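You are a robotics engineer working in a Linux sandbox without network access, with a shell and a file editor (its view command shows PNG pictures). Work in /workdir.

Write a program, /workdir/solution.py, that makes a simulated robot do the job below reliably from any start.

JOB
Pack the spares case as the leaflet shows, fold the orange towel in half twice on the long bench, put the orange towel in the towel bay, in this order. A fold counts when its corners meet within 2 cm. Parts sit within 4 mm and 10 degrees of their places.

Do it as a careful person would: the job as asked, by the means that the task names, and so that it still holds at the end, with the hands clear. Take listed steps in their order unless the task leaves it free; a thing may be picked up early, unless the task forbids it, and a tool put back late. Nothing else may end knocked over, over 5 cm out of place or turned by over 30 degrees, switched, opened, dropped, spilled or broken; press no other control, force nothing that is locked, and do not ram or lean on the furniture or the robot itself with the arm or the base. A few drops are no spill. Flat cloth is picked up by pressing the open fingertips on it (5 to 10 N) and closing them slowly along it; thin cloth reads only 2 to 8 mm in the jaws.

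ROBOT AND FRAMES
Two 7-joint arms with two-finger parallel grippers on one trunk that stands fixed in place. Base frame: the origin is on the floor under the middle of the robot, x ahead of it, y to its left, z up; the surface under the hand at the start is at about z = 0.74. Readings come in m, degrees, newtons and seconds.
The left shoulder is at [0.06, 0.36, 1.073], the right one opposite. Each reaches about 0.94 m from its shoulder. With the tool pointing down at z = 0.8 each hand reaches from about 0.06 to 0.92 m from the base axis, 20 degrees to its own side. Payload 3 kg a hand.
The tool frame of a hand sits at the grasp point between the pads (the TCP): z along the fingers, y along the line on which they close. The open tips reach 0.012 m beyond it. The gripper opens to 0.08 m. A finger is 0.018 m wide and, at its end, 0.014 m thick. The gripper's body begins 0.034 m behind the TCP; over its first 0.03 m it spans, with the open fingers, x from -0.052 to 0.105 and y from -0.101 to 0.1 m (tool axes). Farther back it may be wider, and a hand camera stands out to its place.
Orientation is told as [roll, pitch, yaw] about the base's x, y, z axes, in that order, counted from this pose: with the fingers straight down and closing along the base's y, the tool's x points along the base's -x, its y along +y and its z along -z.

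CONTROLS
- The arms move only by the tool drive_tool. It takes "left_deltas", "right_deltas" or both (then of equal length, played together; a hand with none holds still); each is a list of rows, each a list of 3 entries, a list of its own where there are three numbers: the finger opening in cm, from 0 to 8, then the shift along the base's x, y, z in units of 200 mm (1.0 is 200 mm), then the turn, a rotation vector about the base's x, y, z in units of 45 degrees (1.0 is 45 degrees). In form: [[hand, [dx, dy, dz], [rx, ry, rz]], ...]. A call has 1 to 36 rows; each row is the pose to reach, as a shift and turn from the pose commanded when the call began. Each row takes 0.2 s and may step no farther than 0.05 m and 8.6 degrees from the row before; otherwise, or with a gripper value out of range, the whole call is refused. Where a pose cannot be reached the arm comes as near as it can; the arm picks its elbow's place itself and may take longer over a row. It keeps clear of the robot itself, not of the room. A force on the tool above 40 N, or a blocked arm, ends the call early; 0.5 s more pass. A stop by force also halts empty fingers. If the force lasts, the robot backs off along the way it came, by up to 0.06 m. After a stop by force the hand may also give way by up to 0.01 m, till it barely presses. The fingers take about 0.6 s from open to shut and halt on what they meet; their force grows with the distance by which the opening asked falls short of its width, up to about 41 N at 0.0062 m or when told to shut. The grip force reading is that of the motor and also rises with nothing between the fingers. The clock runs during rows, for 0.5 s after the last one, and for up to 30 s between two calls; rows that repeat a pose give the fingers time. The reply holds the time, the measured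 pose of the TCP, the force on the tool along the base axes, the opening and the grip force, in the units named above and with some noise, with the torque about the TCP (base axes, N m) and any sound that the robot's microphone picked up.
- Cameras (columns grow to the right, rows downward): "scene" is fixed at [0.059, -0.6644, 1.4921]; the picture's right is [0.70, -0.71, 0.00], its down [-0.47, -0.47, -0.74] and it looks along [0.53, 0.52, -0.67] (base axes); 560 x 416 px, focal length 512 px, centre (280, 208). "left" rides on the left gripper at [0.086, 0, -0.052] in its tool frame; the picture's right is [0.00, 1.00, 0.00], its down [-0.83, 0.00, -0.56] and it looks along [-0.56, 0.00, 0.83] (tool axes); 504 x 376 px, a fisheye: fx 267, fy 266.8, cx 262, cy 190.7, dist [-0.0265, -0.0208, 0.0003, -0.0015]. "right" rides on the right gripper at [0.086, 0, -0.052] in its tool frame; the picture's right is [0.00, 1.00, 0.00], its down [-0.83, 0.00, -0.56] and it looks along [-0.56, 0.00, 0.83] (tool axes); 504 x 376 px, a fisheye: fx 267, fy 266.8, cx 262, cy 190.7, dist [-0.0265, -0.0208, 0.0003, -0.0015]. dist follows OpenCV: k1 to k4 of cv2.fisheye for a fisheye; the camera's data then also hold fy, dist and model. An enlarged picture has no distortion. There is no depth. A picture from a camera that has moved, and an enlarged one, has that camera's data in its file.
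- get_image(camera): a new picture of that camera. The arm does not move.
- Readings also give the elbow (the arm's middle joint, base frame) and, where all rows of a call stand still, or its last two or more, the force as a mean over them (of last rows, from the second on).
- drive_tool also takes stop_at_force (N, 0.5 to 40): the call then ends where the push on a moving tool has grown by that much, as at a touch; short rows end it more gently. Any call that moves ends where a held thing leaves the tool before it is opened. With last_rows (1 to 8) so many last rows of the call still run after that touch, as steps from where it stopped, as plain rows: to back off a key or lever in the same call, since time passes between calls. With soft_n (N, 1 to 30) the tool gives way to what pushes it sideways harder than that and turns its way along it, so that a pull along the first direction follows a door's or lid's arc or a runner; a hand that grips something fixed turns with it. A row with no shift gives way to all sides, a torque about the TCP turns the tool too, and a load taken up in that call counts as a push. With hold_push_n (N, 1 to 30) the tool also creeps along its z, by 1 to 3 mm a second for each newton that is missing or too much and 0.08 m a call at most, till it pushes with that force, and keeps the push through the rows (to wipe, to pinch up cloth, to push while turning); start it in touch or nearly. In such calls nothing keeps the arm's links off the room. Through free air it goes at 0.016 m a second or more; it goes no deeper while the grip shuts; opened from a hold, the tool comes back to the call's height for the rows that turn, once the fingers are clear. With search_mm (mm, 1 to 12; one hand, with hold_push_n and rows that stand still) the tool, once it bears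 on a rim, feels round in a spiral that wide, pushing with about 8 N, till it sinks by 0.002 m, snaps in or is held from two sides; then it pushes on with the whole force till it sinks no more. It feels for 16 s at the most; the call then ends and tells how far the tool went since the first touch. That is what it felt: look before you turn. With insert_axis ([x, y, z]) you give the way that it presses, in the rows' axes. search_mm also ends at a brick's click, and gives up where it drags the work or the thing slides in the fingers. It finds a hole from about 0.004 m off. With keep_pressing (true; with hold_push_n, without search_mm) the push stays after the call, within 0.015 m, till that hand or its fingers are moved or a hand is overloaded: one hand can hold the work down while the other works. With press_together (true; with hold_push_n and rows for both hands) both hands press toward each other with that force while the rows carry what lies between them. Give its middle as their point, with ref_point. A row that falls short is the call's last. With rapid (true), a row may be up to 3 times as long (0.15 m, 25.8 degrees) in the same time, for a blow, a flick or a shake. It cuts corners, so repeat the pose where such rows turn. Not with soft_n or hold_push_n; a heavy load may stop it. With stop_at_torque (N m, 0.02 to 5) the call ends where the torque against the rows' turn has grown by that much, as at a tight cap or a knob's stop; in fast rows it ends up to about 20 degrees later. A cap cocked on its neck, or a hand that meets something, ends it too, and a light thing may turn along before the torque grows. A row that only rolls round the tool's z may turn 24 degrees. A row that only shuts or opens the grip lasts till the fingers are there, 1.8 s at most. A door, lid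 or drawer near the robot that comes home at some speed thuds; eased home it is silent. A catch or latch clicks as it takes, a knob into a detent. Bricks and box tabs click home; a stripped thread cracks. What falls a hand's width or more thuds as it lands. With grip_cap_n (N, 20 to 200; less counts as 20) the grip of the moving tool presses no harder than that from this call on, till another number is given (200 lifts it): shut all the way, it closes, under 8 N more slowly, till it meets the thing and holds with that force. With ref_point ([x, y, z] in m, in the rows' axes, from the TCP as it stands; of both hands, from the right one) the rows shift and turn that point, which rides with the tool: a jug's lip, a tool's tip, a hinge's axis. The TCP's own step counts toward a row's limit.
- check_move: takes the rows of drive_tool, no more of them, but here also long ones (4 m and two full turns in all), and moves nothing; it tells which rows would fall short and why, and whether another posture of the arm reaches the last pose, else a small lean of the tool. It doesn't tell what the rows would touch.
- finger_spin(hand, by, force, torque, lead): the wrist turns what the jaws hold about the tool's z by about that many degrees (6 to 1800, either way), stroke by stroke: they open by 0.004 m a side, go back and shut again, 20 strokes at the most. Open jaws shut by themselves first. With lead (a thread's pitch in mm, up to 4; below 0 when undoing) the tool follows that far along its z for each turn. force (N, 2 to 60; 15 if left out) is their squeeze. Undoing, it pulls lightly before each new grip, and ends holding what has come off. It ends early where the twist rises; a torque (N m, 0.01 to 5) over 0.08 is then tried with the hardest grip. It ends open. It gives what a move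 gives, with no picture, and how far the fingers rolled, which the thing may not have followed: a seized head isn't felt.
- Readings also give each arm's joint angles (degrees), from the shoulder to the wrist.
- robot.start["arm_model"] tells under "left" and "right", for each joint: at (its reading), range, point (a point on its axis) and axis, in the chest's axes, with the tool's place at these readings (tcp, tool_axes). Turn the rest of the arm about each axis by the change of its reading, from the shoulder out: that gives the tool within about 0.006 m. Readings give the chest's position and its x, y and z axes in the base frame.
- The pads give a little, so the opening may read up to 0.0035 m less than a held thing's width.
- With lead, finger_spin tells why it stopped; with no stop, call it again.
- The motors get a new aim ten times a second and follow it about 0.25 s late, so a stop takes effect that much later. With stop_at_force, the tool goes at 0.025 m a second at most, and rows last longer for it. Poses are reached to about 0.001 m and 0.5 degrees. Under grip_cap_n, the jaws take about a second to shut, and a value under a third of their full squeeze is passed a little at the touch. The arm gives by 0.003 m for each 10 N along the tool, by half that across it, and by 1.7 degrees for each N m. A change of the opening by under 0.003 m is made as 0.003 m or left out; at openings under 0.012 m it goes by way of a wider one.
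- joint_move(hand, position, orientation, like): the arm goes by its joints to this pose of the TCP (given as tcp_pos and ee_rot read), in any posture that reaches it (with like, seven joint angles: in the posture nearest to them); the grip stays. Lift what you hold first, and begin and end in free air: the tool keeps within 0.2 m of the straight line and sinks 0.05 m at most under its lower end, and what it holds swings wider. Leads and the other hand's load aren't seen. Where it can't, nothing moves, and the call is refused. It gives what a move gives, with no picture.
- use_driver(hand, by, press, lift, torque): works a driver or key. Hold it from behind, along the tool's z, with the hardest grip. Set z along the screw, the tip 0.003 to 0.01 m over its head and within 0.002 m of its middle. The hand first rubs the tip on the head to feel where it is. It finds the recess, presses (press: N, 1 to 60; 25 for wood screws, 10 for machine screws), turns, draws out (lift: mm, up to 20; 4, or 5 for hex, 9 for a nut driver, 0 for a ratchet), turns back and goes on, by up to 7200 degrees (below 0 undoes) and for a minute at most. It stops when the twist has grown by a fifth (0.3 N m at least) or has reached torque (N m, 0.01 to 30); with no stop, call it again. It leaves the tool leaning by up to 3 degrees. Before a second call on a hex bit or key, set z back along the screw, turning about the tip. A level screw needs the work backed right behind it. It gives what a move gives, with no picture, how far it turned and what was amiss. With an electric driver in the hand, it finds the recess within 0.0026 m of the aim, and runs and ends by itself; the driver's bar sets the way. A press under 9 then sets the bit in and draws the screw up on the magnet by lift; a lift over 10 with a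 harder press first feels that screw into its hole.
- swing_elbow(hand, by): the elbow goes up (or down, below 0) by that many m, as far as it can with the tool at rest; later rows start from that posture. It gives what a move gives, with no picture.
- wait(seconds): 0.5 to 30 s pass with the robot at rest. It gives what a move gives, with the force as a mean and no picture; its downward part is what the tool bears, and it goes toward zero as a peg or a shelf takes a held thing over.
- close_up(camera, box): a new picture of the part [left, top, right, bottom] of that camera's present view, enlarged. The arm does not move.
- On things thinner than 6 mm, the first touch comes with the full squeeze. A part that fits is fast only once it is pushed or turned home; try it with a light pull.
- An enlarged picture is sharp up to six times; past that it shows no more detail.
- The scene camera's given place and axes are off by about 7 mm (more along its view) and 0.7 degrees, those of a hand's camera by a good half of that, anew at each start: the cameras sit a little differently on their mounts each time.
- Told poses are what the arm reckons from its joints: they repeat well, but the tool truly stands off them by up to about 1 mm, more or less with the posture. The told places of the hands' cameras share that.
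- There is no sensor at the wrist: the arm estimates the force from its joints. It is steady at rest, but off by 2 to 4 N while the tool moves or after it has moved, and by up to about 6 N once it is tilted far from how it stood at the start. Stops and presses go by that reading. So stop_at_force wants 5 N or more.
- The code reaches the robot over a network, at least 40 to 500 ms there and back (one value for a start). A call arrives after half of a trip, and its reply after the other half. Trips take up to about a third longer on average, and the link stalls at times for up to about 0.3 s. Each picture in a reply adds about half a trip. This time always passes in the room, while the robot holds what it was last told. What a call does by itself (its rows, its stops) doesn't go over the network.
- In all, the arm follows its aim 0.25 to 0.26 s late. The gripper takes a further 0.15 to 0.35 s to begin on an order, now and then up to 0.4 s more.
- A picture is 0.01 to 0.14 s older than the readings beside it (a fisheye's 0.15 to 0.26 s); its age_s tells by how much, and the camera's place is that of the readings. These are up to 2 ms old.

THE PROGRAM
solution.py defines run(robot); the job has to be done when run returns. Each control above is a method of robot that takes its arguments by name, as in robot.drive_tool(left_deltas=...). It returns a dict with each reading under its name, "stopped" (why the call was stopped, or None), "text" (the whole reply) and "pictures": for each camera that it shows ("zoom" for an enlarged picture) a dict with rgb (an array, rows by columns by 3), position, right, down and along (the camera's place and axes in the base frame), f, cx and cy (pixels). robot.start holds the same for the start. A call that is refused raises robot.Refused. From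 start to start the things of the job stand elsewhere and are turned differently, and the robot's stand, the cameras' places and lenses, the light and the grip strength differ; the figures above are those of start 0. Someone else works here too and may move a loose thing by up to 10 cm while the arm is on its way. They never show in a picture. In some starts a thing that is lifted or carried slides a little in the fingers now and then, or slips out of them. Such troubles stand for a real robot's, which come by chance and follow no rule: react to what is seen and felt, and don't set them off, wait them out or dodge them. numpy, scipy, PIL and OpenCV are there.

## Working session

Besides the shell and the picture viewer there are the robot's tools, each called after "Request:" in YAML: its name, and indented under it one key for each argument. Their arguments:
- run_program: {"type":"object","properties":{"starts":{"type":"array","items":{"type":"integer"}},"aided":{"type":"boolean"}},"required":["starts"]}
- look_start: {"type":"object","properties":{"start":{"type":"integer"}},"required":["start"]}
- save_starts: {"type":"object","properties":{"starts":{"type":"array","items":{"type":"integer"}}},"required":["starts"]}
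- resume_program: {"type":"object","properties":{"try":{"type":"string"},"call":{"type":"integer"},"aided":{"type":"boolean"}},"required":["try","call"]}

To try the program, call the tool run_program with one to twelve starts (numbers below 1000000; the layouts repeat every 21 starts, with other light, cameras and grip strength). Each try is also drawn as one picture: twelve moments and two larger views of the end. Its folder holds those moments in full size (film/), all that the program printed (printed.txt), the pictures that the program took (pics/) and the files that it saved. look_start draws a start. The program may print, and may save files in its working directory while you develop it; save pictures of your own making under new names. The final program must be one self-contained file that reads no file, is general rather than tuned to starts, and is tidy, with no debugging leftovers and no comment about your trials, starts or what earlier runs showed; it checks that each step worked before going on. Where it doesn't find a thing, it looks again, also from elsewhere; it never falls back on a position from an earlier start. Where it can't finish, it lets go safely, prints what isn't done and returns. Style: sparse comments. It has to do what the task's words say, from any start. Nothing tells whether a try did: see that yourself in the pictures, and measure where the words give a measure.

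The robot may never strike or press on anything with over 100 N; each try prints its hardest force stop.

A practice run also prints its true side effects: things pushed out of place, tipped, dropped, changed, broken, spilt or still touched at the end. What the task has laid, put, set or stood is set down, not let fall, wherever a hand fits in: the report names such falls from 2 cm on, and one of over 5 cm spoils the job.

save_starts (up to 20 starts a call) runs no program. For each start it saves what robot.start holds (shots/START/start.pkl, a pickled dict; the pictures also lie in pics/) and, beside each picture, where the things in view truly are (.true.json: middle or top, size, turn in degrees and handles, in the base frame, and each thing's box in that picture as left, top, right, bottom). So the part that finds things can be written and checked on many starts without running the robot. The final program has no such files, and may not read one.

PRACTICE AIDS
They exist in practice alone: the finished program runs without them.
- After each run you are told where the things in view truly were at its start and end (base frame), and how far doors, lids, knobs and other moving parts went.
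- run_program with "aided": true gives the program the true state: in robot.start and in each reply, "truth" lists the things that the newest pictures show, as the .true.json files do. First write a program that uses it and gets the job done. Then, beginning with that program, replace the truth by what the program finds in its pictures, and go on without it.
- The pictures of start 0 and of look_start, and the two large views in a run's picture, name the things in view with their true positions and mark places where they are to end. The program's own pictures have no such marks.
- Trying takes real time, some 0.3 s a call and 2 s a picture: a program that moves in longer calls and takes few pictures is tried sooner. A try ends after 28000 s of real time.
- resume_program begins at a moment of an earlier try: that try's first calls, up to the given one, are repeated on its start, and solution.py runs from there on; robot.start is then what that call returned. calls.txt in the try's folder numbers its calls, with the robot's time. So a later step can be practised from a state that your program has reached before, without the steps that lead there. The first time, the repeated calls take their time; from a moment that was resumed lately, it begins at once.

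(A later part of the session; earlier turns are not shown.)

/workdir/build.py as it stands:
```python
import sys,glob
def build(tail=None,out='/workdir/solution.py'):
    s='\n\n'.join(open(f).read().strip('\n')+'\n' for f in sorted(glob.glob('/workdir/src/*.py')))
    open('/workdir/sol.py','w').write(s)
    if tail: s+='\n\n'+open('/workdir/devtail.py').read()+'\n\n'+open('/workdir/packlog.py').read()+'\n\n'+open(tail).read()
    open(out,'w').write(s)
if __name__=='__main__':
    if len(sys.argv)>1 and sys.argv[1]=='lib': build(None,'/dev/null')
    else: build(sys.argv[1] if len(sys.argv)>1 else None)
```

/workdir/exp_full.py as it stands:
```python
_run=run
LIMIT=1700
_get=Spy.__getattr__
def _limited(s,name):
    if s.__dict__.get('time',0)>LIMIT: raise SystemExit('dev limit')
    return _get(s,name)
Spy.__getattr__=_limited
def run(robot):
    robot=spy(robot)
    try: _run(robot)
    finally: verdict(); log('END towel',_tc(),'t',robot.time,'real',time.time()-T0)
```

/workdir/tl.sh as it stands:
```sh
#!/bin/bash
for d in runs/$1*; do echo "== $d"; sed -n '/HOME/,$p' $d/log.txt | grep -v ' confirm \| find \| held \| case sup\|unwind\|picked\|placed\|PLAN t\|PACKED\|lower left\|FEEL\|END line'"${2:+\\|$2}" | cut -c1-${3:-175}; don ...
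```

```bash
cd /workdir; ./tl.sh 103_start5 'lay to\|FLAT sil\|spread_by_edge True\|    ph \|ARC\|plan cost' | cut -c1-140;  ./tl.sh 103_start18 'lay to\|FLAT sil\|spread_by_edge True\|    ph \|ARC\|plan cost' | cut -c1-140; ./tl.sh 103_start11 'lay to\|FLAT sil\|spread_by_edge True\|    ph \|ARC\|plan cost' | cut -c1-140
```

```text
== runs/103_start5
[204] HOME (array([ 0.54 , -0.112,  0.74 ]), np.float64(89.95679558430703))
[210] LOOK 1 t=423 [ 0.661 -0.111] sides [156 189 163 134] stray 25 TRUE d [ 63  71 101 141 170 201] z [ 3 19 34  8]
[210]   spread_by_edge False
[214]   lift True [('r', [0.729, -0.164], 0.0056)]
[217]   spread_by_tip None
[223] LOOK 1 t=461 [ 0.533 -0.119] sides [189 335 161 290] stray 72 TRUE d [ 82 155 172 230 243 360] z [3 3 3 3]
[230]   lift True [('l', [0.586, -0.072], 0.0043), ('r', [0.67, -0.179], 0.005)]
[241] LOOK 1 t=512 [ 0.558 -0.093] sides [271 209 285 268] stray 56 TRUE d [187 201 216 272 273 340] z [13  4  3  4]
[247]   lift True [('l', [0.655, -0.021], 0.0066), ('r', [0.665, -0.181], 0.0043)]
[248]   SHORT move_both [('left', 'row 15: the arm would meet the other arm; short by 0.006 m and 0.0 degrees')]
[249]   SHORT move_both [('left', 'row 1: the arm would meet the other arm; short by 0.019 m and 0.0 degrees')]
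[260] LOOK 1 t=576 [ 0.546 -0.074] sides [281 287 263 248] stray 29 TRUE d [205 226 270 272 300 377] z [14  3  3 15]
[267]   lift True [('l', [0.652, -0.047], 0.004), ('r', [0.657, -0.183], 0.0043)]
[278] LOOK 1 t=624 [ 0.561 -0.101] sides [277 183 282 253] stray 40 TRUE d [201 214 256 271 327 335] z [14  4 10  4]
[284]   lift True [('l', [0.627, 0.014], 0.004), ('r', [0.662, -0.184], 0.004)]
[296] LOOK 1 t=672 [ 0.571 -0.102] sides [278 277 281 272] stray 6 TRUE d [266 272 274 275 380 388] z [14  5  3  8]
[302]   lift True [('l', [0.457, 0.009], 0.0043), ('r', [0.455, -0.207], 0.0043)]
[312] LOOK 2 t=708 [ 0.64  -0.093] sides [133 286 140 292] stray 16 TRUE d [ 16  17 261 276 276 291] z [ 8  3  3 13]
[316]   STRIP est [[15, -5], [15, 8]] gap 16.2 TRUE [[15, -5], [15, 8]] A moved [[-1, 1], [-2, -10]] err [[-1, 1], [-1, 2], [1, 2], [0, 1]]
[319]   lift True [('r', [0.642, -0.212], 0.0083)]
[328] LOOK 4 t=738 [ 0.637 -0.024] sides [134 140 138 149] stray 8 TRUE d [ 4  6 12 13 14 17] z [21 24  3  8]
[330]   STACK est [[12, -4], [12, 0], [2, -2]] gap 12.9 12.9 TRUE [[16, -4], [14, 0], [3, -5]] gap 16.8 A'-aim [-3, 1] A moved [-1, -2]
[330] FOLDED t=742
[341]   lift True [('r', [0.655, -0.038], 0.0175)]
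[351] LOOK 4 t=790 [ 0.464 -0.495] sides [146  96 139 134] stray 15 TRUE d [ 5  8 10 11 16 17] z [25 27  8 13]
[351]   in_bay True
[353]   STACK est [[8, -2], [8, 5], [-2, 0]] gap 11.3 11.3 TRUE [[15, -8], [15, -3], [5, -7]] gap 16.6
[353]   spread_by_edge False
[357]   lift True [('r', [0.477, -0.52], 0.0043)]
[360]   spread_by_tip None
[360]   put_away False
[366] LOOK 1 t=832 [ 0.512 -0.099] sides [238 268 153 227] stray 45 TRUE d [104 121 188 198 221 296] z [10 13 10  3]
[373]   lift True [('l', [0.512, 0.002], 0.0053), ('r', [0.632, -0.142], 0.004)]
[385] LOOK 1 t=884 [ 0.57  -0.101] sides [279 276 279 278] stray 5 TRUE d [274 276 276 278 390 391] z [8 3 3 5]
[389]   lift True [('l', [0.688, 0.009], 0.004), ('r', [0.689, -0.21], 0.005)]
[399] LOOK 2 t=915 [ 0.501 -0.095] sides [284 124 282 144] stray 5 TRUE d [  7  20 259 264 278 283] z [7 3 3 8]
[403]   STRIP est [[5, 1], [21, 4]] gap 4.7 TRUE [[5, 5], [19, 5]] A moved [[0, -5], [0, -3]] err [[1, 4], [0, -1], [2, -1], [0, 0]]
[407]   lift True [('l', [0.496, -0.213], 0.0069)]
[417] LOOK 4 t=957 [ 0.497 -0.02 ] sides [147 155 133 137] stray 10 TRUE d [ 3  6  6 12 17 18] z [ 7  3 24 12]
[419]   STACK est [[12, 10], [0, 3], [-2, -1]] gap 18.1 18.1 TRUE [[5, 4], [12, 14], [-1, 3]] gap 18.4 A'-aim [-4, 3] A moved [-1, -3]
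[419] FOLDED t=960
[432]   lift True [('r', [0.476, -0.037], 0.0155)]
[442] LOOK 4 t=1016 [ 0.467 -0.506] sides [138 128 143 137] stray 10 TRUE d [ 2  9 11 19 19 20] z [12  8 28 18]
[442]   in_bay True
[444]   STACK est [[12, 1], [-4, 1], [-6, 1]] gap 18.0 18.0 TRUE [[-4, 7], [-5, 9], [-19, -6]] gap 20.0
[444]   spread_by_edge False
[448]   lift True [('r', [0.51, -0.496], 0.0116)]
[451]   spread_by_tip None
[451]   put_away False
[457] LOOK 1 t=1050 [ 0.468 -0.152] sides [147 161 109 196] stray 14 TRUE d [  7  15  18 108 114 125] z [ 8  4 43 17]
[457]   spread_by_edge False
[462]   lift True [('l', [0.548, -0.138], 0.004)]
[465]   spread_by_tip None
[472] LOOK 1 t=1095 [ 0.531 -0.091] sides [ 77 276 210 337] stray 108 TRUE d [ 70  94 140 249 255 324] z [ 6  3 15  9]
[473] END towel TRUE d [ 70  94 140 249 255 324] z [ 6  3 15  9] t 1102.3 real 1434.3424756526947 rss 320844 started 03:43
== runs/103_start18
[195] HOME (array([ 0.54 , -0.064,  0.74 ]), np.float64(90.21147154933215))
[201] LOOK 1 t=394 [ 0.611 -0.098] sides [156 230 197 137] stray 37 TRUE d [ 37  99 101 157 219 241] z [ 3  3 40  3]
[201]   spread_by_edge False
[205]   lift True [('r', [0.686, -0.163], 0.0044)]
[208]   spread_by_tip None
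[214] LOOK 1 t=431 [ 0.502 -0.068] sides [103 290 131 200] stray 23 TRUE d [ 57  86 100 188 221 240] z [33  7 60 17]
[214]   spread_by_edge False
[219]   lift True [('l', [0.389, -0.068], 0.0043)]
[222]   spread_by_tip None
[230] LOOK 1 t=483 [ 0.533 -0.072] sides [328 129 310  94] stray 40 TRUE d [100 103 107 248 258 333] z [6 3 3 3]
[230]   spread_by_edge False
[235]   lift True [('l', [0.394, -0.078], 0.0041)]
[239]   spread_by_tip None
[246] LOOK 1 t=526 [ 0.508 -0.08 ] sides [110 264 187 277] stray 79 TRUE d [ 51  90 118 137 188 243] z [3 3 5 3]
[246]   spread_by_edge False
[251]   lift True [('l', [0.609, -0.094], 0.0048)]
[254]   spread_by_tip None
[261] LOOK 1 t=569 [ 0.51 -0.09] sides [ 91 264 132 237] stray 30 TRUE d [ 28  30 162 173 176 191] z [3 6 3 3]
[261]   spread_by_edge False
[266]   lift True [('l', [0.408, -0.079], 0.0088)]
[269]   spread_by_tip None
[277] LOOK 1 t=618 [ 0.485 -0.108] sides [148 225 137 247] stray 49 TRUE d [ 47  74 164 171 228 231] z [6 9 3 3]
[287]   lift False [('l', [0.416, -0.028], 0.0399), ('r', [0.575, -0.152], 0.0398)]
[294] LOOK 1 t=661 [ 0.489 -0.103] sides [149 256 136 242] stray 57 TRUE d [ 47  61 176 182 233 234] z [7 9 3 3]
[301]   lift True [('l', [0.421, -0.023], 0.0041), ('r', [0.583, -0.146], 0.0037)]
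[313] LOOK 1 t=716 [ 0.546 -0.056] sides [147 332 203 218] stray 65 TRUE d [ 69 191 200 201 255 263] z [12  3  3  3]
[313]   spread_by_edge False
[318]   lift True [('l', [0.603, 0.016], 0.0046)]
[321]   spread_by_tip None
[328] LOOK 1 t=758 [ 0.54  -0.079] sides [214 344 151 257] stray 65 TRUE d [ 78 144 159 221 232 364] z [17  3  3  3]
[328]   spread_by_edge False
[333]   lift True [('l', [0.672, -0.099], 0.0046)]
[336]   spread_by_tip None
[343] LOOK 1 t=800 [ 0.532 -0.058] sides [305 239 253 120] stray 22 TRUE d [ 87 177 214 245 262 348] z [ 3 17  9 10]
[349]   lift True [('l', [0.662, -0.013], 0.0044), ('r', [0.524, -0.17], 0.0044)]
[361] LOOK 1 t=845 [ 0.556 -0.071] sides [280 277 278 278] stray 5 TRUE d [273 275 276 277 387 391] z [3 3 3 6]
[365]   lift True [('l', [0.439, 0.036], 0.0046), ('r', [0.441, -0.181], 0.0065)]
[375] LOOK 2 t=878 [ 0.619 -0.066] sides [136 279 135 291] stray 9 TRUE d [ 13  15 263 273 278 288] z [ 3 19 10  8]
[379]   STRIP est [[11, -10], [14, -2]] gap 15.0 TRUE [[10, -9], [15, -1]] A moved [[2, -11], [0, -4]] err [[-2, 2], [0, 0], [1, 1], [2, 2]]
[383]   lift True [('r', [0.628, -0.183], 0.0087)]
[392] LOOK 4 t=910 [0.619 0.001] sides [142 133 141 151] stray 14 TRUE d [ 4  6 13 14 16 17] z [27 13  8  6]
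[394]   STACK est [[9, -8], [6, -1], [-3, 1]] gap 14.7 14.7 TRUE [[9, -9], [11, -12], [-4, -5]] gap 16.6 A'-aim [-7, -1] A moved [0, -1]
[394] FOLDED t=914
[404]   lift True [('r', [0.644, -0.012], 0.0185)]
[414] LOOK 4 t=972 [ 0.451 -0.532] sides [135 146 131 145] stray 9 TRUE d [ 5  6 11 11 15 16] z [30 18 14 12]
[414]   in_bay True
[416]   STACK est [[3, -6], [2, 1], [-7, 3]] gap 13.0 13.0 TRUE [[7, -8], [10, -13], [-3, -5]] gap 16.1
[416]   spread_by_edge False
[420]   lift True [('r', [0.481, -0.551], 0.0049)]
[423]   spread_by_tip None
[423]   put_away False
[429] LOOK 1 t=1007 [ 0.504 -0.075] sides [256 112 228 163] stray 50 TRUE d [ 43  89 106 151 191 230] z [20  3  3 19]
[429]   spread_by_edge False
[437]   lift False [('l', [0.552, -0.022], 0.0418)]
[437]   spread_by_tip None
[444] LOOK 1 t=1043 [ 0.504 -0.071] sides [263 117 229 166] stray 48 TRUE d [ 40  89 106 161 198 236] z [20  3  3 19]
[444]   spread_by_edge False
[449]   lift True [('l', [0.553, -0.016], 0.0039)]
[452]   spread_by_tip None
[459] LOOK 1 t=1085 [ 0.5   -0.078] sides [275 208 156 158] stray 28 TRUE d [ 81  84  90 157 161 240] z [3 3 5 9]
[459]   spread_by_edge False
[463] END towel TRUE d [ 77  81  84 153 162 236] z [3 3 2 9] t 1106.7 real 1363.1314222812653 rss 319712 started 03:43
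== runs/103_start11
[229] HOME (array([ 0.528, -0.064,  0.74 ]), np.float64(90.07203587442166))
[235] LOOK 1 t=484 [ 0.653 -0.109] sides [122 135 154 259] stray 30 TRUE d [ 29  83 103 126 154 223] z [ 3  4 63  3]
[235]   spread_by_edge False
[239]   lift True [('r', [0.704, -0.186], 0.0077)]
[242]   spread_by_tip None
[248] LOOK 1 t=514 [ 0.508 -0.045] sides [171 228 180 213] stray 50 TRUE d [ 59 134 155 173 195 251] z [5 3 3 5]
[256]   lift True [('l', [0.605, -0.005], 0.0046), ('r', [0.543, -0.126], 0.0046)]
[268] LOOK 1 t=570 [ 0.555 -0.068] sides [274 280 278 278] stray 4 TRUE d [275 276 277 279 391 392] z [4 3 3 3]
[272]   lift True [('l', [0.674, 0.037], 0.0062), ('r', [0.673, -0.177], 0.0048)]
[282] LOOK 2 t=600 [ 0.487 -0.061] sides [129 290 141 281] stray 7 TRUE d [  6  21 261 267 279 285] z [12  8  3  3]
[286]   STRIP est [[5, 1], [18, 10]] gap 11.2 TRUE [[6, -2], [18, 10]] A moved [[-1, 4], [-1, -11]] err [[2, -3], [1, -1], [2, 1], [2, 1]]
[290]   lift True [('l', [0.488, -0.178], 0.0101)]
[300] LOOK 4 t=643 [0.486 0.014] sides [132 140 135 136] stray 5 TRUE d [ 2  6  7  9 10 12] z [14  8  3 25]
[302]   STACK est [[12, 1], [5, 2], [1, -3]] gap 11.6 11.6 TRUE [[8, -3], [-2, 0], [-4, -6]] gap 12.4 A'-aim [-2, 3] A moved [3, 3]
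[302] FOLDED t=646
[312]   lift True [('r', [0.466, 0.002], 0.0192)]
[322] LOOK 4 t=690 [ 0.592 -0.55 ] sides [140 147 143 128] stray 10 TRUE d [ 2  7  9 16 17 19] z [20 16  8 28]
[322]   in_bay True
[324]   STACK est [[15, -3], [1, 6], [-3, -1]] gap 18.6 18.6 TRUE [[14, -8], [-2, -1], [-5, -7]] gap 19.0
[324]   spread_by_edge False
[329]   lift True [('r', [0.57, -0.528], 0.005)]
[333]   spread_by_tip None
[333]   put_away False
[339] LOOK 1 t=729 [ 0.532 -0.073] sides [214 238 263 177] stray 39 TRUE d [ 29 150 157 206 234 274] z [ 3  6  9 10]
[345]   lift True [('l', [0.651, 0.005], 0.0046), ('r', [0.544, -0.162], 0.0036)]
[357] LOOK 1 t=782 [ 0.552 -0.068] sides [269 278 280 277] stray 5 TRUE d [271 272 277 278 385 392] z [3 4 3 3]
[362]   lift True [('l', [0.665, 0.037], 0.005), ('r', [0.674, -0.175], 0.0048)]
[373] LOOK 2 t=822 [ 0.485 -0.062] sides [291 142 285 130] stray 13 TRUE d [ 14  18 263 276 277 290] z [ 9 13  3  3]
[377]   STRIP est [[13, -5], [14, 13]] gap 16.2 TRUE [[13, -4], [14, 12]] A moved [[-3, 2], [-2, -11]] err [[1, 2], [1, 0], [1, 1], [1, 0]]
[381]   lift True [('l', [0.49, -0.179], 0.0084)]
[392] LOOK 4 t=868 [0.481 0.015] sides [141 147 133 134] stray 12 TRUE d [ 8  9 15 16 18 19] z [14  8  3 25]
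[394]   STACK est [[20, -6], [8, 7], [4, -8]] gap 21.0 21.0 TRUE [[14, -5], [1, 8], [-5, -7]] gap 19.1 A'-aim [-2, 1] A moved [6, -2]
[394] FOLDED t=870
[404]   lift True [('r', [0.464, 0.002], 0.0139)]
[414] LOOK 4 t=915 [ 0.593 -0.543] sides [141 128 138 134] stray 9 TRUE d [ 9 15 17 21 28 28] z [19 14  8 27]
[414]   in_bay True
[416]   STACK est [[27, 1], [10, 6], [0, -6]] gap 27.4 27.4 TRUE [[1, -9], [-15, 4], [-27, -8]] gap 28.0
[416]   spread_by_edge False
[420]   lift True [('r', [0.571, -0.538], 0.0048)]
[424]   spread_by_tip None
[424]   put_away False
[430] LOOK 1 t=954 [ 0.514 -0.067] sides [246 195 210 185] stray 41 TRUE d [ 97 105 151 171 184 216] z [ 3  3 23 11]
[430]   spread_by_edge False
[435]   lift True [('l', [0.45, -0.011], 0.0108)]
[438]   spread_by_tip None
[445] LOOK 1 t=996 [ 0.498 -0.105] sides [143 225 116 222] stray 59 TRUE d [ 47  54  61  86 104 147] z [ 3  3 40  3]
[445]   spread_by_edge False
[450]   lift True [('l', [0.576, -0.151], 0.0048)]
[453]   spread_by_tip None
[460] LOOK 1 t=1046 [ 0.519 -0.04 ] sides [203 234 246 227] stray 134 TRUE d [ 92 152 206 222 233 243] z [15 54  3  3]
[467]   lift True [('l', [0.556, 0.047], 0.0048), ('r', [0.589, -0.131], 0.0024)]
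[479] LOOK 1 t=1096 [ 0.547 -0.08 ] sides [317  99 357 236] stray 153 TRUE d [113 129 130 214 239 314] z [ 6  3 28 39]
[480] END towel TRUE d [113 129 130 214 239 314] z [ 6  3 28 39] t 1103.1 real 1372.5396575927734 rss 320512 started 03:43
```

```bash
cd /workdir; python3 build.py exp_full.py; python3 -c "import solution"; rm -f drive.txt log.txt views.pkl parts.pkl; free -m; df -h /workdir | tail -1
```

```text
               total        used        free      shared  buff/cache   available
Mem:            3984         412        3477          13         337        3572
Swap:              0           0           0
/dev/vda        252G  5.5G   76G   7% /
```

Request:
run_program:
  starts: [21,22,24,25,29,30,31,33,34,35]
  aided: true

```text
start 21: the program crashed; ended at 1703 s after 680 calls; force stops 0; side effects: spares towel is still touched; picture: runs/105_start21/film.png
truly, at the start (base frame, m): yellow spares case middle [0.507, -0.4, 0.755], turned -1.0 degrees; green grease pot middle [0.593, 0.103, 0.76], turned -63.0 degrees; orange seal pot middle [0.496, 0.073, 0.755], turned -178.0 degrees; blue line spool middle [0.37, 0.164, 0.761], turned -5.0 degrees; teal defog bottle middle [0.621, 0.272, 0.782], turned 170.0 degrees; marker beacon middle [0.616, 0.227, 0.779], turned -56.0 degrees; black valve stopper middle [0.495, 0.216, 0.763], turned 56.0 degrees; brass valve insert middle [0.377, 0.246, 0.76], turned 164.0 degrees; pink mouthpiece middle [0.357, 0.077, 0.751], turned -14.0 degrees; purple torch battery middle [0.576, 0.236, 0.78], turned -88.0 degrees; inflator nipple middle [0.557, 0.266, 0.769], turned 177.0 degrees; orange towel middle [0.594, -0.05, 0.761], its own corners [[0.564, -0.093, 0.743], [0.515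, -0.004, 0.743], [0.549, 0.007, 0.78], [0.673, -0.165, 0.743]], 29% lying open; long bench top [0.699, -0.64, 0.74], turned -90.0 degrees; towel bay top [0.508, -0.318, 0.745], turned -1.0 degrees; spares board middle [0.513, 0.196, 0.748], turned -88.0 degrees; spares leaflet middle [0.906, -0.201, 0.873], turned -89.0 degrees
truly, at the end (base frame, m): yellow spares case middle [0.506, -0.4, 0.755], turned -1.0 degrees; green grease pot middle [0.443, -0.441, 0.761], turned 161.0 degrees; orange seal pot middle [0.505, -0.443, 0.765], turned 155.0 degrees; blue line spool middle [0.565, -0.444, 0.758], turned -7.0 degrees; teal defog bottle middle [0.511, -0.498, 0.779], turned 169.0 degrees; marker beacon middle [0.565, -0.5, 0.776], turned -57.0 degrees; black valve stopper middle [0.478, -0.545, 0.76], turned 70.0 degrees; brass valve insert middle [0.529, -0.546, 0.757], turned 168.0 degrees; pink mouthpiece middle [0.446, -0.498, 0.764], turned 179.0 degrees; purple torch battery middle [0.436, -0.544, 0.777], turned -90.0 degrees; inflator nipple middle [0.571, -0.548, 0.766], turned 161.0 degrees; orange towel middle [0.529, -0.089, 0.752], its own corners [[0.67, -0.058, 0.743], [0.527, -0.222, 0.743], [0.526, -0.149, 0.742], [0.428, 0.029, 0.742]], 50% lying open; long bench top [0.699, -0.64, 0.74], turned -90.0 degrees; towel bay top [0.508, -0.318, 0.745], turned -1.0 degrees; spares board middle [0.513, 0.196, 0.748], turned -88.0 degrees; spares leaflet middle [0.906, -0.201, 0.873], turned -89.0 degrees
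dev limit

start 22: the program crashed; ended at 1702 s after 675 calls; force stops 0; side effects: none; picture: runs/105_start22/film.png
truly, at the start (base frame, m): yellow spares case middle [0.591, -0.452, 0.755], turned -88.0 degrees; green grease pot middle [0.566, 0.153, 0.764], turned -1.0 degrees; orange seal pot middle [0.564, 0.021, 0.755], turned -2.0 degrees; blue line spool middle [0.392, 0.113, 0.759], turned -48.0 degrees; teal defog bottle middle [0.751, 0.107, 0.754], turned -92.0 degrees; marker beacon middle [0.425, 0.216, 0.779], turned -70.0 degrees; black valve stopper middle [0.691, 0.033, 0.754], turned -153.0 degrees; brass valve insert middle [0.679, 0.244, 0.751], turned 164.0 degrees; pink mouthpiece middle [0.554, 0.218, 0.767], turned 83.0 degrees; purple torch battery middle [0.697, 0.151, 0.78], turned -88.0 degrees; inflator nipple middle [0.545, 0.107, 0.769], turned -176.0 degrees; orange towel middle [0.641, -0.125, 0.761], its own corners [[0.598, -0.163, 0.743], [0.564, -0.066, 0.752], [0.622, -0.03, 0.782], [0.74, -0.242, 0.743]], 37% lying open; long bench top [0.749, -0.69, 0.74], turned -90.0 degrees; towel bay top [0.673, -0.449, 0.745], turned -88.0 degrees; spares board middle [0.555, 0.14, 0.748], turned -90.0 degrees
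truly, at the end (base frame, m): yellow spares case middle [0.591, -0.452, 0.755], turned -88.0 degrees; green grease pot middle [0.547, -0.393, 0.761], turned 8.0 degrees; orange seal pot middle [0.55, -0.454, 0.765], turned -44.0 degrees; blue line spool middle [0.552, -0.514, 0.758], turned -74.0 degrees; teal defog bottle middle [0.493, -0.463, 0.779], turned -116.0 degrees; marker beacon middle [0.495, -0.519, 0.776], turned -68.0 degrees; black valve stopper middle [0.444, -0.434, 0.76], turned -60.0 degrees; brass valve insert middle [0.446, -0.483, 0.757], turned -171.0 degrees; pink mouthpiece middle [0.49, -0.398, 0.764], turned 92.0 degrees; purple torch battery middle [0.442, -0.39, 0.777], turned -56.0 degrees; inflator nipple middle [0.448, -0.527, 0.766], turned -150.0 degrees; orange towel middle [0.482, -0.143, 0.751], its own corners [[0.406, -0.263, 0.748], [0.407, -0.26, 0.743], [0.48, -0.129, 0.743], [0.404, 0.004, 0.743]], 49% lying open; long bench top [0.749, -0.69, 0.74], turned -90.0 degrees; towel bay top [0.673, -0.449, 0.745], turned -88.0 degrees; spares board middle [0.555, 0.14, 0.748], turned -90.0 degrees
truly, parts that move: door lever turns from 0 (shut) to 40 (open) degrees: -0 at the start, -0 to -0 on the way, -0 at the end
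dev limit

start 24: the program crashed; ended at 1702 s after 682 calls; force stops 2, the hardest at 40 N; side effects: none; picture: runs/105_start24/film.png
truly, at the start (base frame, m): yellow spares case middle [0.531, -0.296, 0.755], turned -146.0 degrees; green grease pot middle [0.382, 0.378, 0.761], turned -71.0 degrees; orange seal pot middle [0.437, 0.354, 0.768], turned -172.0 degrees; blue line spool middle [0.354, 0.274, 0.758], turned -50.0 degrees; teal defog bottle middle [0.451, 0.223, 0.782], turned 98.0 degrees; marker beacon middle [0.622, 0.22, 0.779], turned 87.0 degrees; black valve stopper middle [0.531, 0.256, 0.763], turned -31.0 degrees; brass valve insert middle [0.513, 0.186, 0.751], turned 1.0 degrees; pink mouthpiece middle [0.665, 0.401, 0.751], turned 7.0 degrees; purple torch battery middle [0.483, 0.296, 0.78], turned -64.0 degrees; inflator nipple middle [0.568, 0.365, 0.769], turned -99.0 degrees; orange towel middle [0.613, 0.007, 0.762], its own corners [[0.587, -0.037, 0.743], [0.532, 0.05, 0.743], [0.571, 0.065, 0.783], [0.663, -0.104, 0.76]], 28% lying open; long bench top [0.699, -0.54, 0.74], turned -90.0 degrees; towel bay top [0.577, -0.365, 0.745], turned -146.0 degrees; spares board middle [0.52, 0.286, 0.748], turned -90.0 degrees
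truly, at the end (base frame, m): yellow spares case middle [0.532, -0.297, 0.755], turned -146.0 degrees; green grease pot middle [0.56, -0.228, 0.761], turned -56.0 degrees; orange seal pot middle [0.509, -0.262, 0.765], turned 29.0 degrees; blue line spool middle [0.458, -0.295, 0.758], turned -45.0 degrees; teal defog bottle middle [0.473, -0.218, 0.779], turned 102.0 degrees; marker beacon middle [0.426, -0.251, 0.776], turned 119.0 degrees; black valve stopper middle [0.471, -0.161, 0.76], turned -12.0 degrees; brass valve insert middle [0.43, -0.19, 0.757], turned 71.0 degrees; pink mouthpiece middle [0.525, -0.183, 0.764], turned 34.0 degrees; purple torch battery middle [0.507, -0.138, 0.777], turned -60.0 degrees; inflator nipple middle [0.395, -0.213, 0.766], turned -127.0 degrees; orange towel middle [0.624, 0.135, 0.752], its own corners [[0.683, 0.196, 0.764], [0.691, 0.197, 0.743], [0.681, 0.203, 0.747], [0.683, 0.207, 0.754]], 27% lying open; long bench top [0.699, -0.54, 0.74], turned -90.0 degrees; towel bay top [0.577, -0.365, 0.745], turned -146.0 degrees; spares board middle [0.52, 0.286, 0.748], turned -90.0 degrees; spares leaflet middle [0.947, -0.01, 0.873], turned -86.0 degrees
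dev limit

start 25: the program crashed; ended at 1703 s after 702 calls; force stops 0; side effects: spares towel is still touched; picture: runs/105_start25/film.png
truly, at the start (base frame, m): yellow spares case middle [0.484, -0.255, 0.755], turned -6.0 degrees; green grease pot middle [0.559, 0.266, 0.764], turned -91.0 degrees; orange seal pot middle [0.476, 0.369, 0.768], turned -180.0 degrees; blue line spool middle [0.345, 0.358, 0.761], turned 172.0 degrees; teal defog bottle middle [0.592, 0.333, 0.782], turned -67.0 degrees; marker beacon middle [0.41, 0.292, 0.779], turned 132.0 degrees; black valve stopper middle [0.446, 0.17, 0.755], turned 89.0 degrees; brass valve insert middle [0.355, 0.253, 0.76], turned -13.0 degrees; pink mouthpiece middle [0.669, 0.214, 0.759], turned 83.0 degrees; purple torch battery middle [0.395, 0.378, 0.78], turned -143.0 degrees; inflator nipple middle [0.545, 0.357, 0.769], turned -75.0 degrees; orange towel middle [0.604, 0.037, 0.763], its own corners [[0.588, -0.006, 0.743], [0.523, 0.066, 0.757], [0.553, 0.125, 0.77], [0.638, -0.052, 0.747]], 27% lying open; long bench top [0.699, -0.54, 0.74], turned -90.0 degrees; towel bay top [0.492, -0.174, 0.745], turned -6.0 degrees; spares board middle [0.496, 0.306, 0.748], turned -91.0 degrees; spares leaflet middle [0.933, -0.081, 0.873], turned -99.0 degrees
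truly, at the end (base frame, m): yellow spares case middle [0.485, -0.251, 0.755], turned -6.0 degrees; green grease pot middle [0.419, -0.288, 0.761], turned -3.0 degrees; orange seal pot middle [0.48, -0.293, 0.765], turned -111.0 degrees; blue line spool middle [0.54, -0.298, 0.758], turned -147.0 degrees; teal defog bottle middle [0.481, -0.35, 0.779], turned -73.0 degrees; marker beacon middle [0.536, -0.355, 0.776], turned 127.0 degrees; black valve stopper middle [0.445, -0.395, 0.76], turned 4.0 degrees; brass valve insert middle [0.496, -0.399, 0.757], turned -20.0 degrees; pink mouthpiece middle [0.417, -0.343, 0.764], turned -6.0 degrees; purple torch battery middle [0.403, -0.391, 0.777], turned -41.0 degrees; inflator nipple middle [0.535, -0.407, 0.766], turned -62.0 degrees; orange towel middle [0.558, 0.07, 0.745], its own corners [[0.439, -0.067, 0.762], [0.417, 0.2, 0.749], [0.654, 0.213, 0.741], [0.678, -0.054, 0.743]], 92% lying open; long bench top [0.699, -0.54, 0.74], turned -90.0 degrees; towel bay top [0.493, -0.17, 0.745], turned -6.0 degrees; spares board middle [0.496, 0.306, 0.748], turned -91.0 degrees; spares leaflet middle [0.933, -0.081, 0.873], turned -99.0 degrees
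Passing over a part for now: zero-size array to reduction operation minimum which has no identity.
dev limit

start 29: the program crashed; ended at 1701 s after 629 calls; force stops 0; side effects: spares towel is still touched; picture: runs/105_start29/film.png
truly, at the start (base frame, m): yellow spares case middle [0.636, -0.51, 0.755], turned -179.0 degrees; green grease pot middle [0.572, 0.05, 0.761], turned -25.0 degrees; orange seal pot middle [0.46, 0.073, 0.768], turned -42.0 degrees; blue line spool middle [0.701, 0.188, 0.761], turned -76.0 degrees; teal defog bottle middle [0.621, 0.116, 0.782], turned 69.0 degrees; marker beacon middle [0.701, 0.067, 0.779], turned 116.0 degrees; black valve stopper middle [0.417, 0.219, 0.763], turned 156.0 degrees; brass valve insert middle [0.563, 0.131, 0.76], turned 10.0 degrees; pink mouthpiece middle [0.594, 0.208, 0.767], turned 89.0 degrees; purple torch battery middle [0.478, 0.193, 0.78], turned -77.0 degrees; inflator nipple middle [0.414, 0.175, 0.769], turned -26.0 degrees; orange towel middle [0.655, -0.126, 0.758], its own corners [[0.623, -0.179, 0.743], [0.562, -0.099, 0.744], [0.608, -0.082, 0.78], [0.781, -0.211, 0.743]], 38% lying open; long bench top [0.749, -0.69, 0.74], turned -90.0 degrees; towel bay top [0.638, -0.592, 0.745], turned -179.0 degrees; spares board middle [0.566, 0.143, 0.748], turned -93.0 degrees
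truly, at the end (base frame, m): yellow spares case middle [0.638, -0.51, 0.755], turned -179.0 degrees; green grease pot middle [0.698, -0.467, 0.761], turned -21.0 degrees; orange seal pot middle [0.637, -0.469, 0.765], turned -40.0 degrees; blue line spool middle [0.577, -0.47, 0.758], turned -60.0 degrees; teal defog bottle middle [0.63, -0.412, 0.779], turned 70.0 degrees; marker beacon middle [0.573, -0.414, 0.776], turned 117.0 degrees; black valve stopper middle [0.66, -0.363, 0.76], turned 134.0 degrees; brass valve insert middle [0.609, -0.363, 0.757], turned 1.0 degrees; pink mouthpiece middle [0.694, -0.41, 0.764], turned 1.0 degrees; purple torch battery middle [0.702, -0.362, 0.777], turned -76.0 degrees; inflator nipple middle [0.566, -0.365, 0.766], turned -24.0 degrees; orange towel middle [0.748, -0.117, 0.966], its own corners [[0.732, -0.267, 1.005], [0.687, -0.16, 0.831], [0.736, -0.005, 0.979], [0.728, 0.001, 1.0]], 25% lying open; long bench top [0.749, -0.69, 0.74], turned -90.0 degrees; towel bay top [0.639, -0.592, 0.745], turned -179.0 degrees; spares leaflet middle [0.929, -0.245, 0.873], turned -95.0 degrees; spares board middle [0.566, 0.143, 0.748], turned -93.0 degrees
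dev limit

start 30: the program crashed; ended at 1702 s after 618 calls; force stops 0; side effects: spares towel is still touched; picture: runs/105_start30/film.png
truly, at the start (base frame, m): yellow spares case middle [0.558, -0.391, 0.755], turned 151.0 degrees; green grease pot middle [0.566, 0.243, 0.764], turned -78.0 degrees; orange seal pot middle [0.381, 0.262, 0.768], turned 109.0 degrees; blue line spool middle [0.468, 0.208, 0.758], turned 162.0 degrees; teal defog bottle middle [0.602, 0.368, 0.782], turned -58.0 degrees; marker beacon middle [0.501, 0.358, 0.779], turned -4.0 degrees; black valve stopper middle [0.367, 0.369, 0.763], turned -6.0 degrees; brass valve insert middle [0.429, 0.359, 0.76], turned 31.0 degrees; pink mouthpiece middle [0.636, 0.189, 0.751], turned -3.0 degrees; purple torch battery middle [0.614, 0.323, 0.78], turned -50.0 degrees; inflator nipple middle [0.319, 0.325, 0.748], turned 18.0 degrees; orange towel middle [0.592, 0.026, 0.762], its own corners [[0.563, -0.016, 0.743], [0.512, 0.073, 0.743], [0.547, 0.085, 0.785], [0.673, -0.084, 0.743]], 29% lying open; long bench top [0.699, -0.54, 0.74], turned -90.0 degrees; towel bay top [0.519, -0.463, 0.745], turned 151.0 degrees; spares board middle [0.498, 0.3, 0.748], turned -90.0 degrees; spares leaflet middle [0.938, -0.09, 0.873], turned -83.0 degrees
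truly, at the end (base frame, m): yellow spares case middle [0.557, -0.382, 0.755], turned 152.0 degrees; green grease pot middle [0.63, -0.373, 0.761], turned 163.0 degrees; orange seal pot middle [0.577, -0.345, 0.765], turned 111.0 degrees; blue line spool middle [0.524, -0.317, 0.758], turned 161.0 degrees; teal defog bottle middle [0.597, -0.291, 0.779], turned -56.0 degrees; marker beacon middle [0.548, -0.266, 0.776], turned 28.0 degrees; black valve stopper middle [0.648, -0.263, 0.76], turned -4.0 degrees; brass valve insert middle [0.603, -0.24, 0.757], turned -102.0 degrees; pink mouthpiece middle [0.654, -0.321, 0.764], turned -28.0 degrees; purple torch battery middle [0.686, -0.283, 0.777], turned -47.0 degrees; inflator nipple middle [0.564, -0.22, 0.766], turned 125.0 degrees; orange towel middle [0.535, -0.041, 0.746], its own corners [[0.599, -0.091, 0.743], [0.384, -0.123, 0.743], [0.408, 0.094, 0.745], [0.683, 0.067, 0.741]], 86% lying open; long bench top [0.699, -0.54, 0.74], turned -90.0 degrees; towel bay top [0.519, -0.454, 0.745], turned 152.0 degrees; spares board middle [0.498, 0.3, 0.748], turned -90.0 degrees; spares leaflet middle [0.938, -0.09, 0.873], turned -83.0 degrees
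dev limit

start 31: the program ran to its end; ended at 1069 s after 441 calls; force stops 0; side effects: none; picture: runs/105_start31/film.png
truly, at the start (base frame, m): yellow spares case middle [0.541, -0.5, 0.755], turned 154.0 degrees; green grease pot middle [0.505, 0.188, 0.764], turned -163.0 degrees; orange seal pot middle [0.437, 0.019, 0.755], turned -176.0 degrees; blue line spool middle [0.342, 0.073, 0.759], turned 31.0 degrees; teal defog bottle middle [0.7, 0.202, 0.754], turned -88.0 degrees; marker beacon middle [0.615, 0.135, 0.779], turned 48.0 degrees; black valve stopper middle [0.609, 0.081, 0.763], turned -161.0 degrees; brass valve insert middle [0.557, 0.061, 0.76], turned 10.0 degrees; pink mouthpiece middle [0.576, 0.248, 0.751], turned -174.0 degrees; purple torch battery middle [0.695, 0.066, 0.749], turned -13.0 degrees; inflator nipple middle [0.515, 0.068, 0.769], turned 118.0 degrees; orange towel middle [0.604, -0.104, 0.756], its own corners [[0.584, -0.166, 0.743], [0.504, -0.104, 0.757], [0.556, 0.004, 0.743], [0.736, -0.166, 0.776]], 44% lying open; long bench top [0.699, -0.69, 0.74], turned -90.0 degrees; towel bay top [0.505, -0.573, 0.745], turned 154.0 degrees; spares board middle [0.505, 0.14, 0.748], turned -90.0 degrees
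truly, at the end (base frame, m): yellow spares case middle [0.541, -0.5, 0.755], turned 154.0 degrees; green grease pot middle [0.615, -0.49, 0.761], turned -161.0 degrees; orange seal pot middle [0.56, -0.463, 0.765], turned -81.0 degrees; blue line spool middle [0.506, -0.435, 0.758], turned 18.0 degrees; teal defog bottle middle [0.579, -0.41, 0.779], turned -113.0 degrees; marker beacon middle [0.528, -0.384, 0.776], turned 51.0 degrees; black valve stopper middle [0.629, -0.38, 0.76], turned -158.0 degrees; brass valve insert middle [0.583, -0.357, 0.757], turned -66.0 degrees; pink mouthpiece middle [0.636, -0.437, 0.764], turned 153.0 degrees; purple torch battery middle [0.666, -0.399, 0.777], turned -112.0 degrees; inflator nipple middle [0.545, -0.339, 0.766], turned 122.0 degrees; orange towel middle [0.511, -0.571, 0.76], its own corners [[0.494, -0.492, 0.771], [0.491, -0.483, 0.748], [0.495, -0.482, 0.755], [0.502, -0.481, 0.764]], 26% lying open; long bench top [0.699, -0.69, 0.74], turned -90.0 degrees; towel bay top [0.505, -0.573, 0.745], turned 154.0 degrees
Done.

start 33: the program crashed; ended at 1702 s after 697 calls; force stops 2, the hardest at 40 N; side effects: none; picture: runs/105_start33/film.png
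truly, at the start (base frame, m): yellow spares case middle [0.5, -0.447, 0.755], turned 16.0 degrees; green grease pot middle [0.415, 0.239, 0.761], turned -99.0 degrees; orange seal pot middle [0.331, 0.106, 0.768], turned -10.0 degrees; blue line spool middle [0.389, 0.058, 0.759], turned -19.0 degrees; teal defog bottle middle [0.383, 0.119, 0.782], turned 10.0 degrees; marker beacon middle [0.445, 0.033, 0.751], turned -175.0 degrees; black valve stopper middle [0.438, 0.139, 0.763], turned 140.0 degrees; brass valve insert middle [0.593, 0.132, 0.76], turned -153.0 degrees; pink mouthpiece middle [0.519, 0.216, 0.767], turned 2.0 degrees; purple torch battery middle [0.269, 0.164, 0.749], turned 93.0 degrees; inflator nipple middle [0.593, 0.029, 0.748], turned -176.0 degrees; orange towel middle [0.549, -0.131, 0.764], its own corners [[0.534, -0.178, 0.743], [0.465, -0.108, 0.752], [0.5, -0.049, 0.772], [0.589, -0.218, 0.748]], 26% lying open; long bench top [0.649, -0.69, 0.74], turned -90.0 degrees; towel bay top [0.478, -0.368, 0.745], turned 16.0 degrees; spares board middle [0.467, 0.145, 0.748], turned -90.0 degrees; spares leaflet middle [0.913, -0.269, 0.873], turned -92.0 degrees
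truly, at the end (base frame, m): yellow spares case middle [0.501, -0.447, 0.755], turned 16.0 degrees; green grease pot middle [0.451, -0.505, 0.761], turned -101.0 degrees; orange seal pot middle [0.512, -0.488, 0.765], turned -24.0 degrees; blue line spool middle [0.569, -0.47, 0.758], turned -19.0 degrees; teal defog bottle middle [0.533, -0.54, 0.779], turned 11.0 degrees; marker beacon middle [0.587, -0.525, 0.776], turned -65.0 degrees; black valve stopper middle [0.516, -0.593, 0.76], turned 142.0 degrees; brass valve insert middle [0.563, -0.58, 0.757], turned -152.0 degrees; pink mouthpiece middle [0.471, -0.557, 0.764], turned 16.0 degrees; purple torch battery middle [0.474, -0.605, 0.777], turned 44.0 degrees; inflator nipple middle [0.605, -0.57, 0.766], turned -19.0 degrees; orange towel middle [0.624, -0.022, 0.753], its own corners [[0.679, 0.049, 0.757], [0.678, 0.055, 0.751], [0.689, 0.042, 0.743], [0.682, 0.043, 0.762]], 28% lying open; long bench top [0.649, -0.69, 0.74], turned -90.0 degrees; towel bay top [0.479, -0.368, 0.745], turned 16.0 degrees
dev limit

start 34: the program crashed; ended at 1700 s after 693 calls; force stops 0; side effects: spares towel is still touched; picture: runs/105_start34/film.png
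truly, at the start (base frame, m): yellow spares case middle [0.511, -0.398, 0.755], turned 143.0 degrees; green grease pot middle [0.572, 0.196, 0.764], turned -87.0 degrees; orange seal pot middle [0.43, 0.3, 0.768], turned -32.0 degrees; blue line spool middle [0.444, 0.156, 0.761], turned 84.0 degrees; teal defog bottle middle [0.602, 0.27, 0.782], turned 5.0 degrees; marker beacon middle [0.655, 0.2, 0.779], turned -154.0 degrees; black valve stopper middle [0.325, 0.226, 0.754], turned -54.0 degrees; brass valve insert middle [0.604, 0.312, 0.76], turned 95.0 degrees; pink mouthpiece middle [0.508, 0.233, 0.767], turned -105.0 degrees; purple torch battery middle [0.558, 0.301, 0.78], turned -153.0 degrees; inflator nipple middle [0.599, 0.127, 0.748], turned 6.0 degrees; orange towel middle [0.614, -0.006, 0.759], its own corners [[0.583, -0.061, 0.743], [0.521, 0.021, 0.743], [0.568, 0.049, 0.787], [0.744, -0.091, 0.743]], 38% lying open; long bench top [0.699, -0.59, 0.74], turned -90.0 degrees; towel bay top [0.462, -0.464, 0.745], turned 143.0 degrees; spares board middle [0.506, 0.231, 0.748], turned -87.0 degrees
truly, at the end (base frame, m): yellow spares case middle [0.513, -0.397, 0.755], turned 143.0 degrees; green grease pot middle [0.588, -0.4, 0.761], turned 162.0 degrees; orange seal pot middle [0.538, -0.363, 0.765], turned -30.0 degrees; blue line spool middle [0.49, -0.328, 0.758], turned 77.0 degrees; teal defog bottle middle [0.567, -0.314, 0.779], turned 8.0 degrees; marker beacon middle [0.522, -0.282, 0.776], turned -132.0 degrees; black valve stopper middle [0.622, -0.294, 0.76], turned -10.0 degrees; brass valve insert middle [0.581, -0.264, 0.757], turned 116.0 degrees; pink mouthpiece middle [0.618, -0.354, 0.764], turned -37.0 degrees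; purple torch battery middle [0.656, -0.321, 0.777], turned -148.0 degrees; inflator nipple middle [0.547, -0.239, 0.766], turned 90.0 degrees; orange towel middle [0.752, -0.035, 0.965], its own corners [[0.745, -0.148, 1.019], [0.733, -0.145, 1.0], [0.733, 0.107, 1.002], [0.805, -0.005, 0.834]], 21% lying open; long bench top [0.699, -0.59, 0.74], turned -90.0 degrees; towel bay top [0.464, -0.462, 0.745], turned 143.0 degrees; spares leaflet middle [0.896, -0.014, 0.873], turned -97.0 degrees; spares board middle [0.506, 0.231, 0.748], turned -87.0 degrees
Starting on the towel again: the towel does not come to lie flat.
dev limit

start 35: the program ran to its end; ended at 1557 s after 655 calls; force stops 7, the hardest at 40 N; side effects: none; picture: runs/105_start35/film.png
truly, at the start (base frame, m): yellow spares case middle [0.5, -0.541, 0.755], turned 179.0 degrees; green grease pot middle [0.335, 0.184, 0.761], turned 17.0 degrees; orange seal pot middle [0.329, 0.116, 0.768], turned 173.0 degrees; blue line spool middle [0.304, 0.043, 0.761], turned 5.0 degrees; teal defog bottle middle [0.5, 0.157, 0.782], turned -20.0 degrees; marker beacon middle [0.458, 0.066, 0.779], turned -42.0 degrees; black valve stopper middle [0.515, -0.029, 0.755], turned -1.0 degrees; brass valve insert middle [0.414, 0.139, 0.76], turned 104.0 degrees; pink mouthpiece middle [0.59, 0.055, 0.767], turned 119.0 degrees; purple torch battery middle [0.541, 0.167, 0.78], turned 8.0 degrees; inflator nipple middle [0.469, 0.003, 0.761], turned -20.0 degrees; orange towel middle [0.541, -0.198, 0.758], its own corners [[0.499, -0.247, 0.743], [0.452, -0.157, 0.743], [0.515, -0.129, 0.786], [0.65, -0.309, 0.743]], 39% lying open; long bench top [0.649, -0.74, 0.74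], turned -90.0 degrees; towel bay top [0.499, -0.623, 0.745], turned 179.0 degrees; spares board middle [0.455, 0.09, 0.748], turned -90.0 degrees; spares leaflet middle [0.851, -0.315, 0.873], turned -100.0 degrees
truly, at the end (base frame, m): yellow spares case middle [0.5, -0.541, 0.755], turned 179.0 degrees; green grease pot middle [0.563, -0.502, 0.761], turned 15.0 degrees; orange seal pot middle [0.502, -0.5, 0.765], turned 172.0 degrees; blue line spool middle [0.443, -0.499, 0.758], turned 2.0 degrees; teal defog bottle middle [0.495, -0.443, 0.779], turned -22.0 degrees; marker beacon middle [0.439, -0.442, 0.776], turned -43.0 degrees; black valve stopper middle [0.529, -0.396, 0.76], turned -10.0 degrees; brass valve insert middle [0.478, -0.395, 0.757], turned 103.0 degrees; pink mouthpiece middle [0.561, -0.444, 0.764], turned -1.0 degrees; purple torch battery middle [0.572, -0.396, 0.777], turned 7.0 degrees; inflator nipple middle [0.435, -0.394, 0.766], turned -20.0 degrees; orange towel middle [0.497, -0.621, 0.76], its own corners [[0.568, -0.566, 0.754], [0.572, -0.565, 0.762], [0.559, -0.567, 0.768], [0.564, -0.565, 0.748]], 26% lying open; long bench top [0.649, -0.74, 0.74], turned -90.0 degrees; towel bay top [0.499, -0.623, 0.745], turned 179.0 degrees
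Starting on the towel again: the towel does not come to lie flat.
Done.
```

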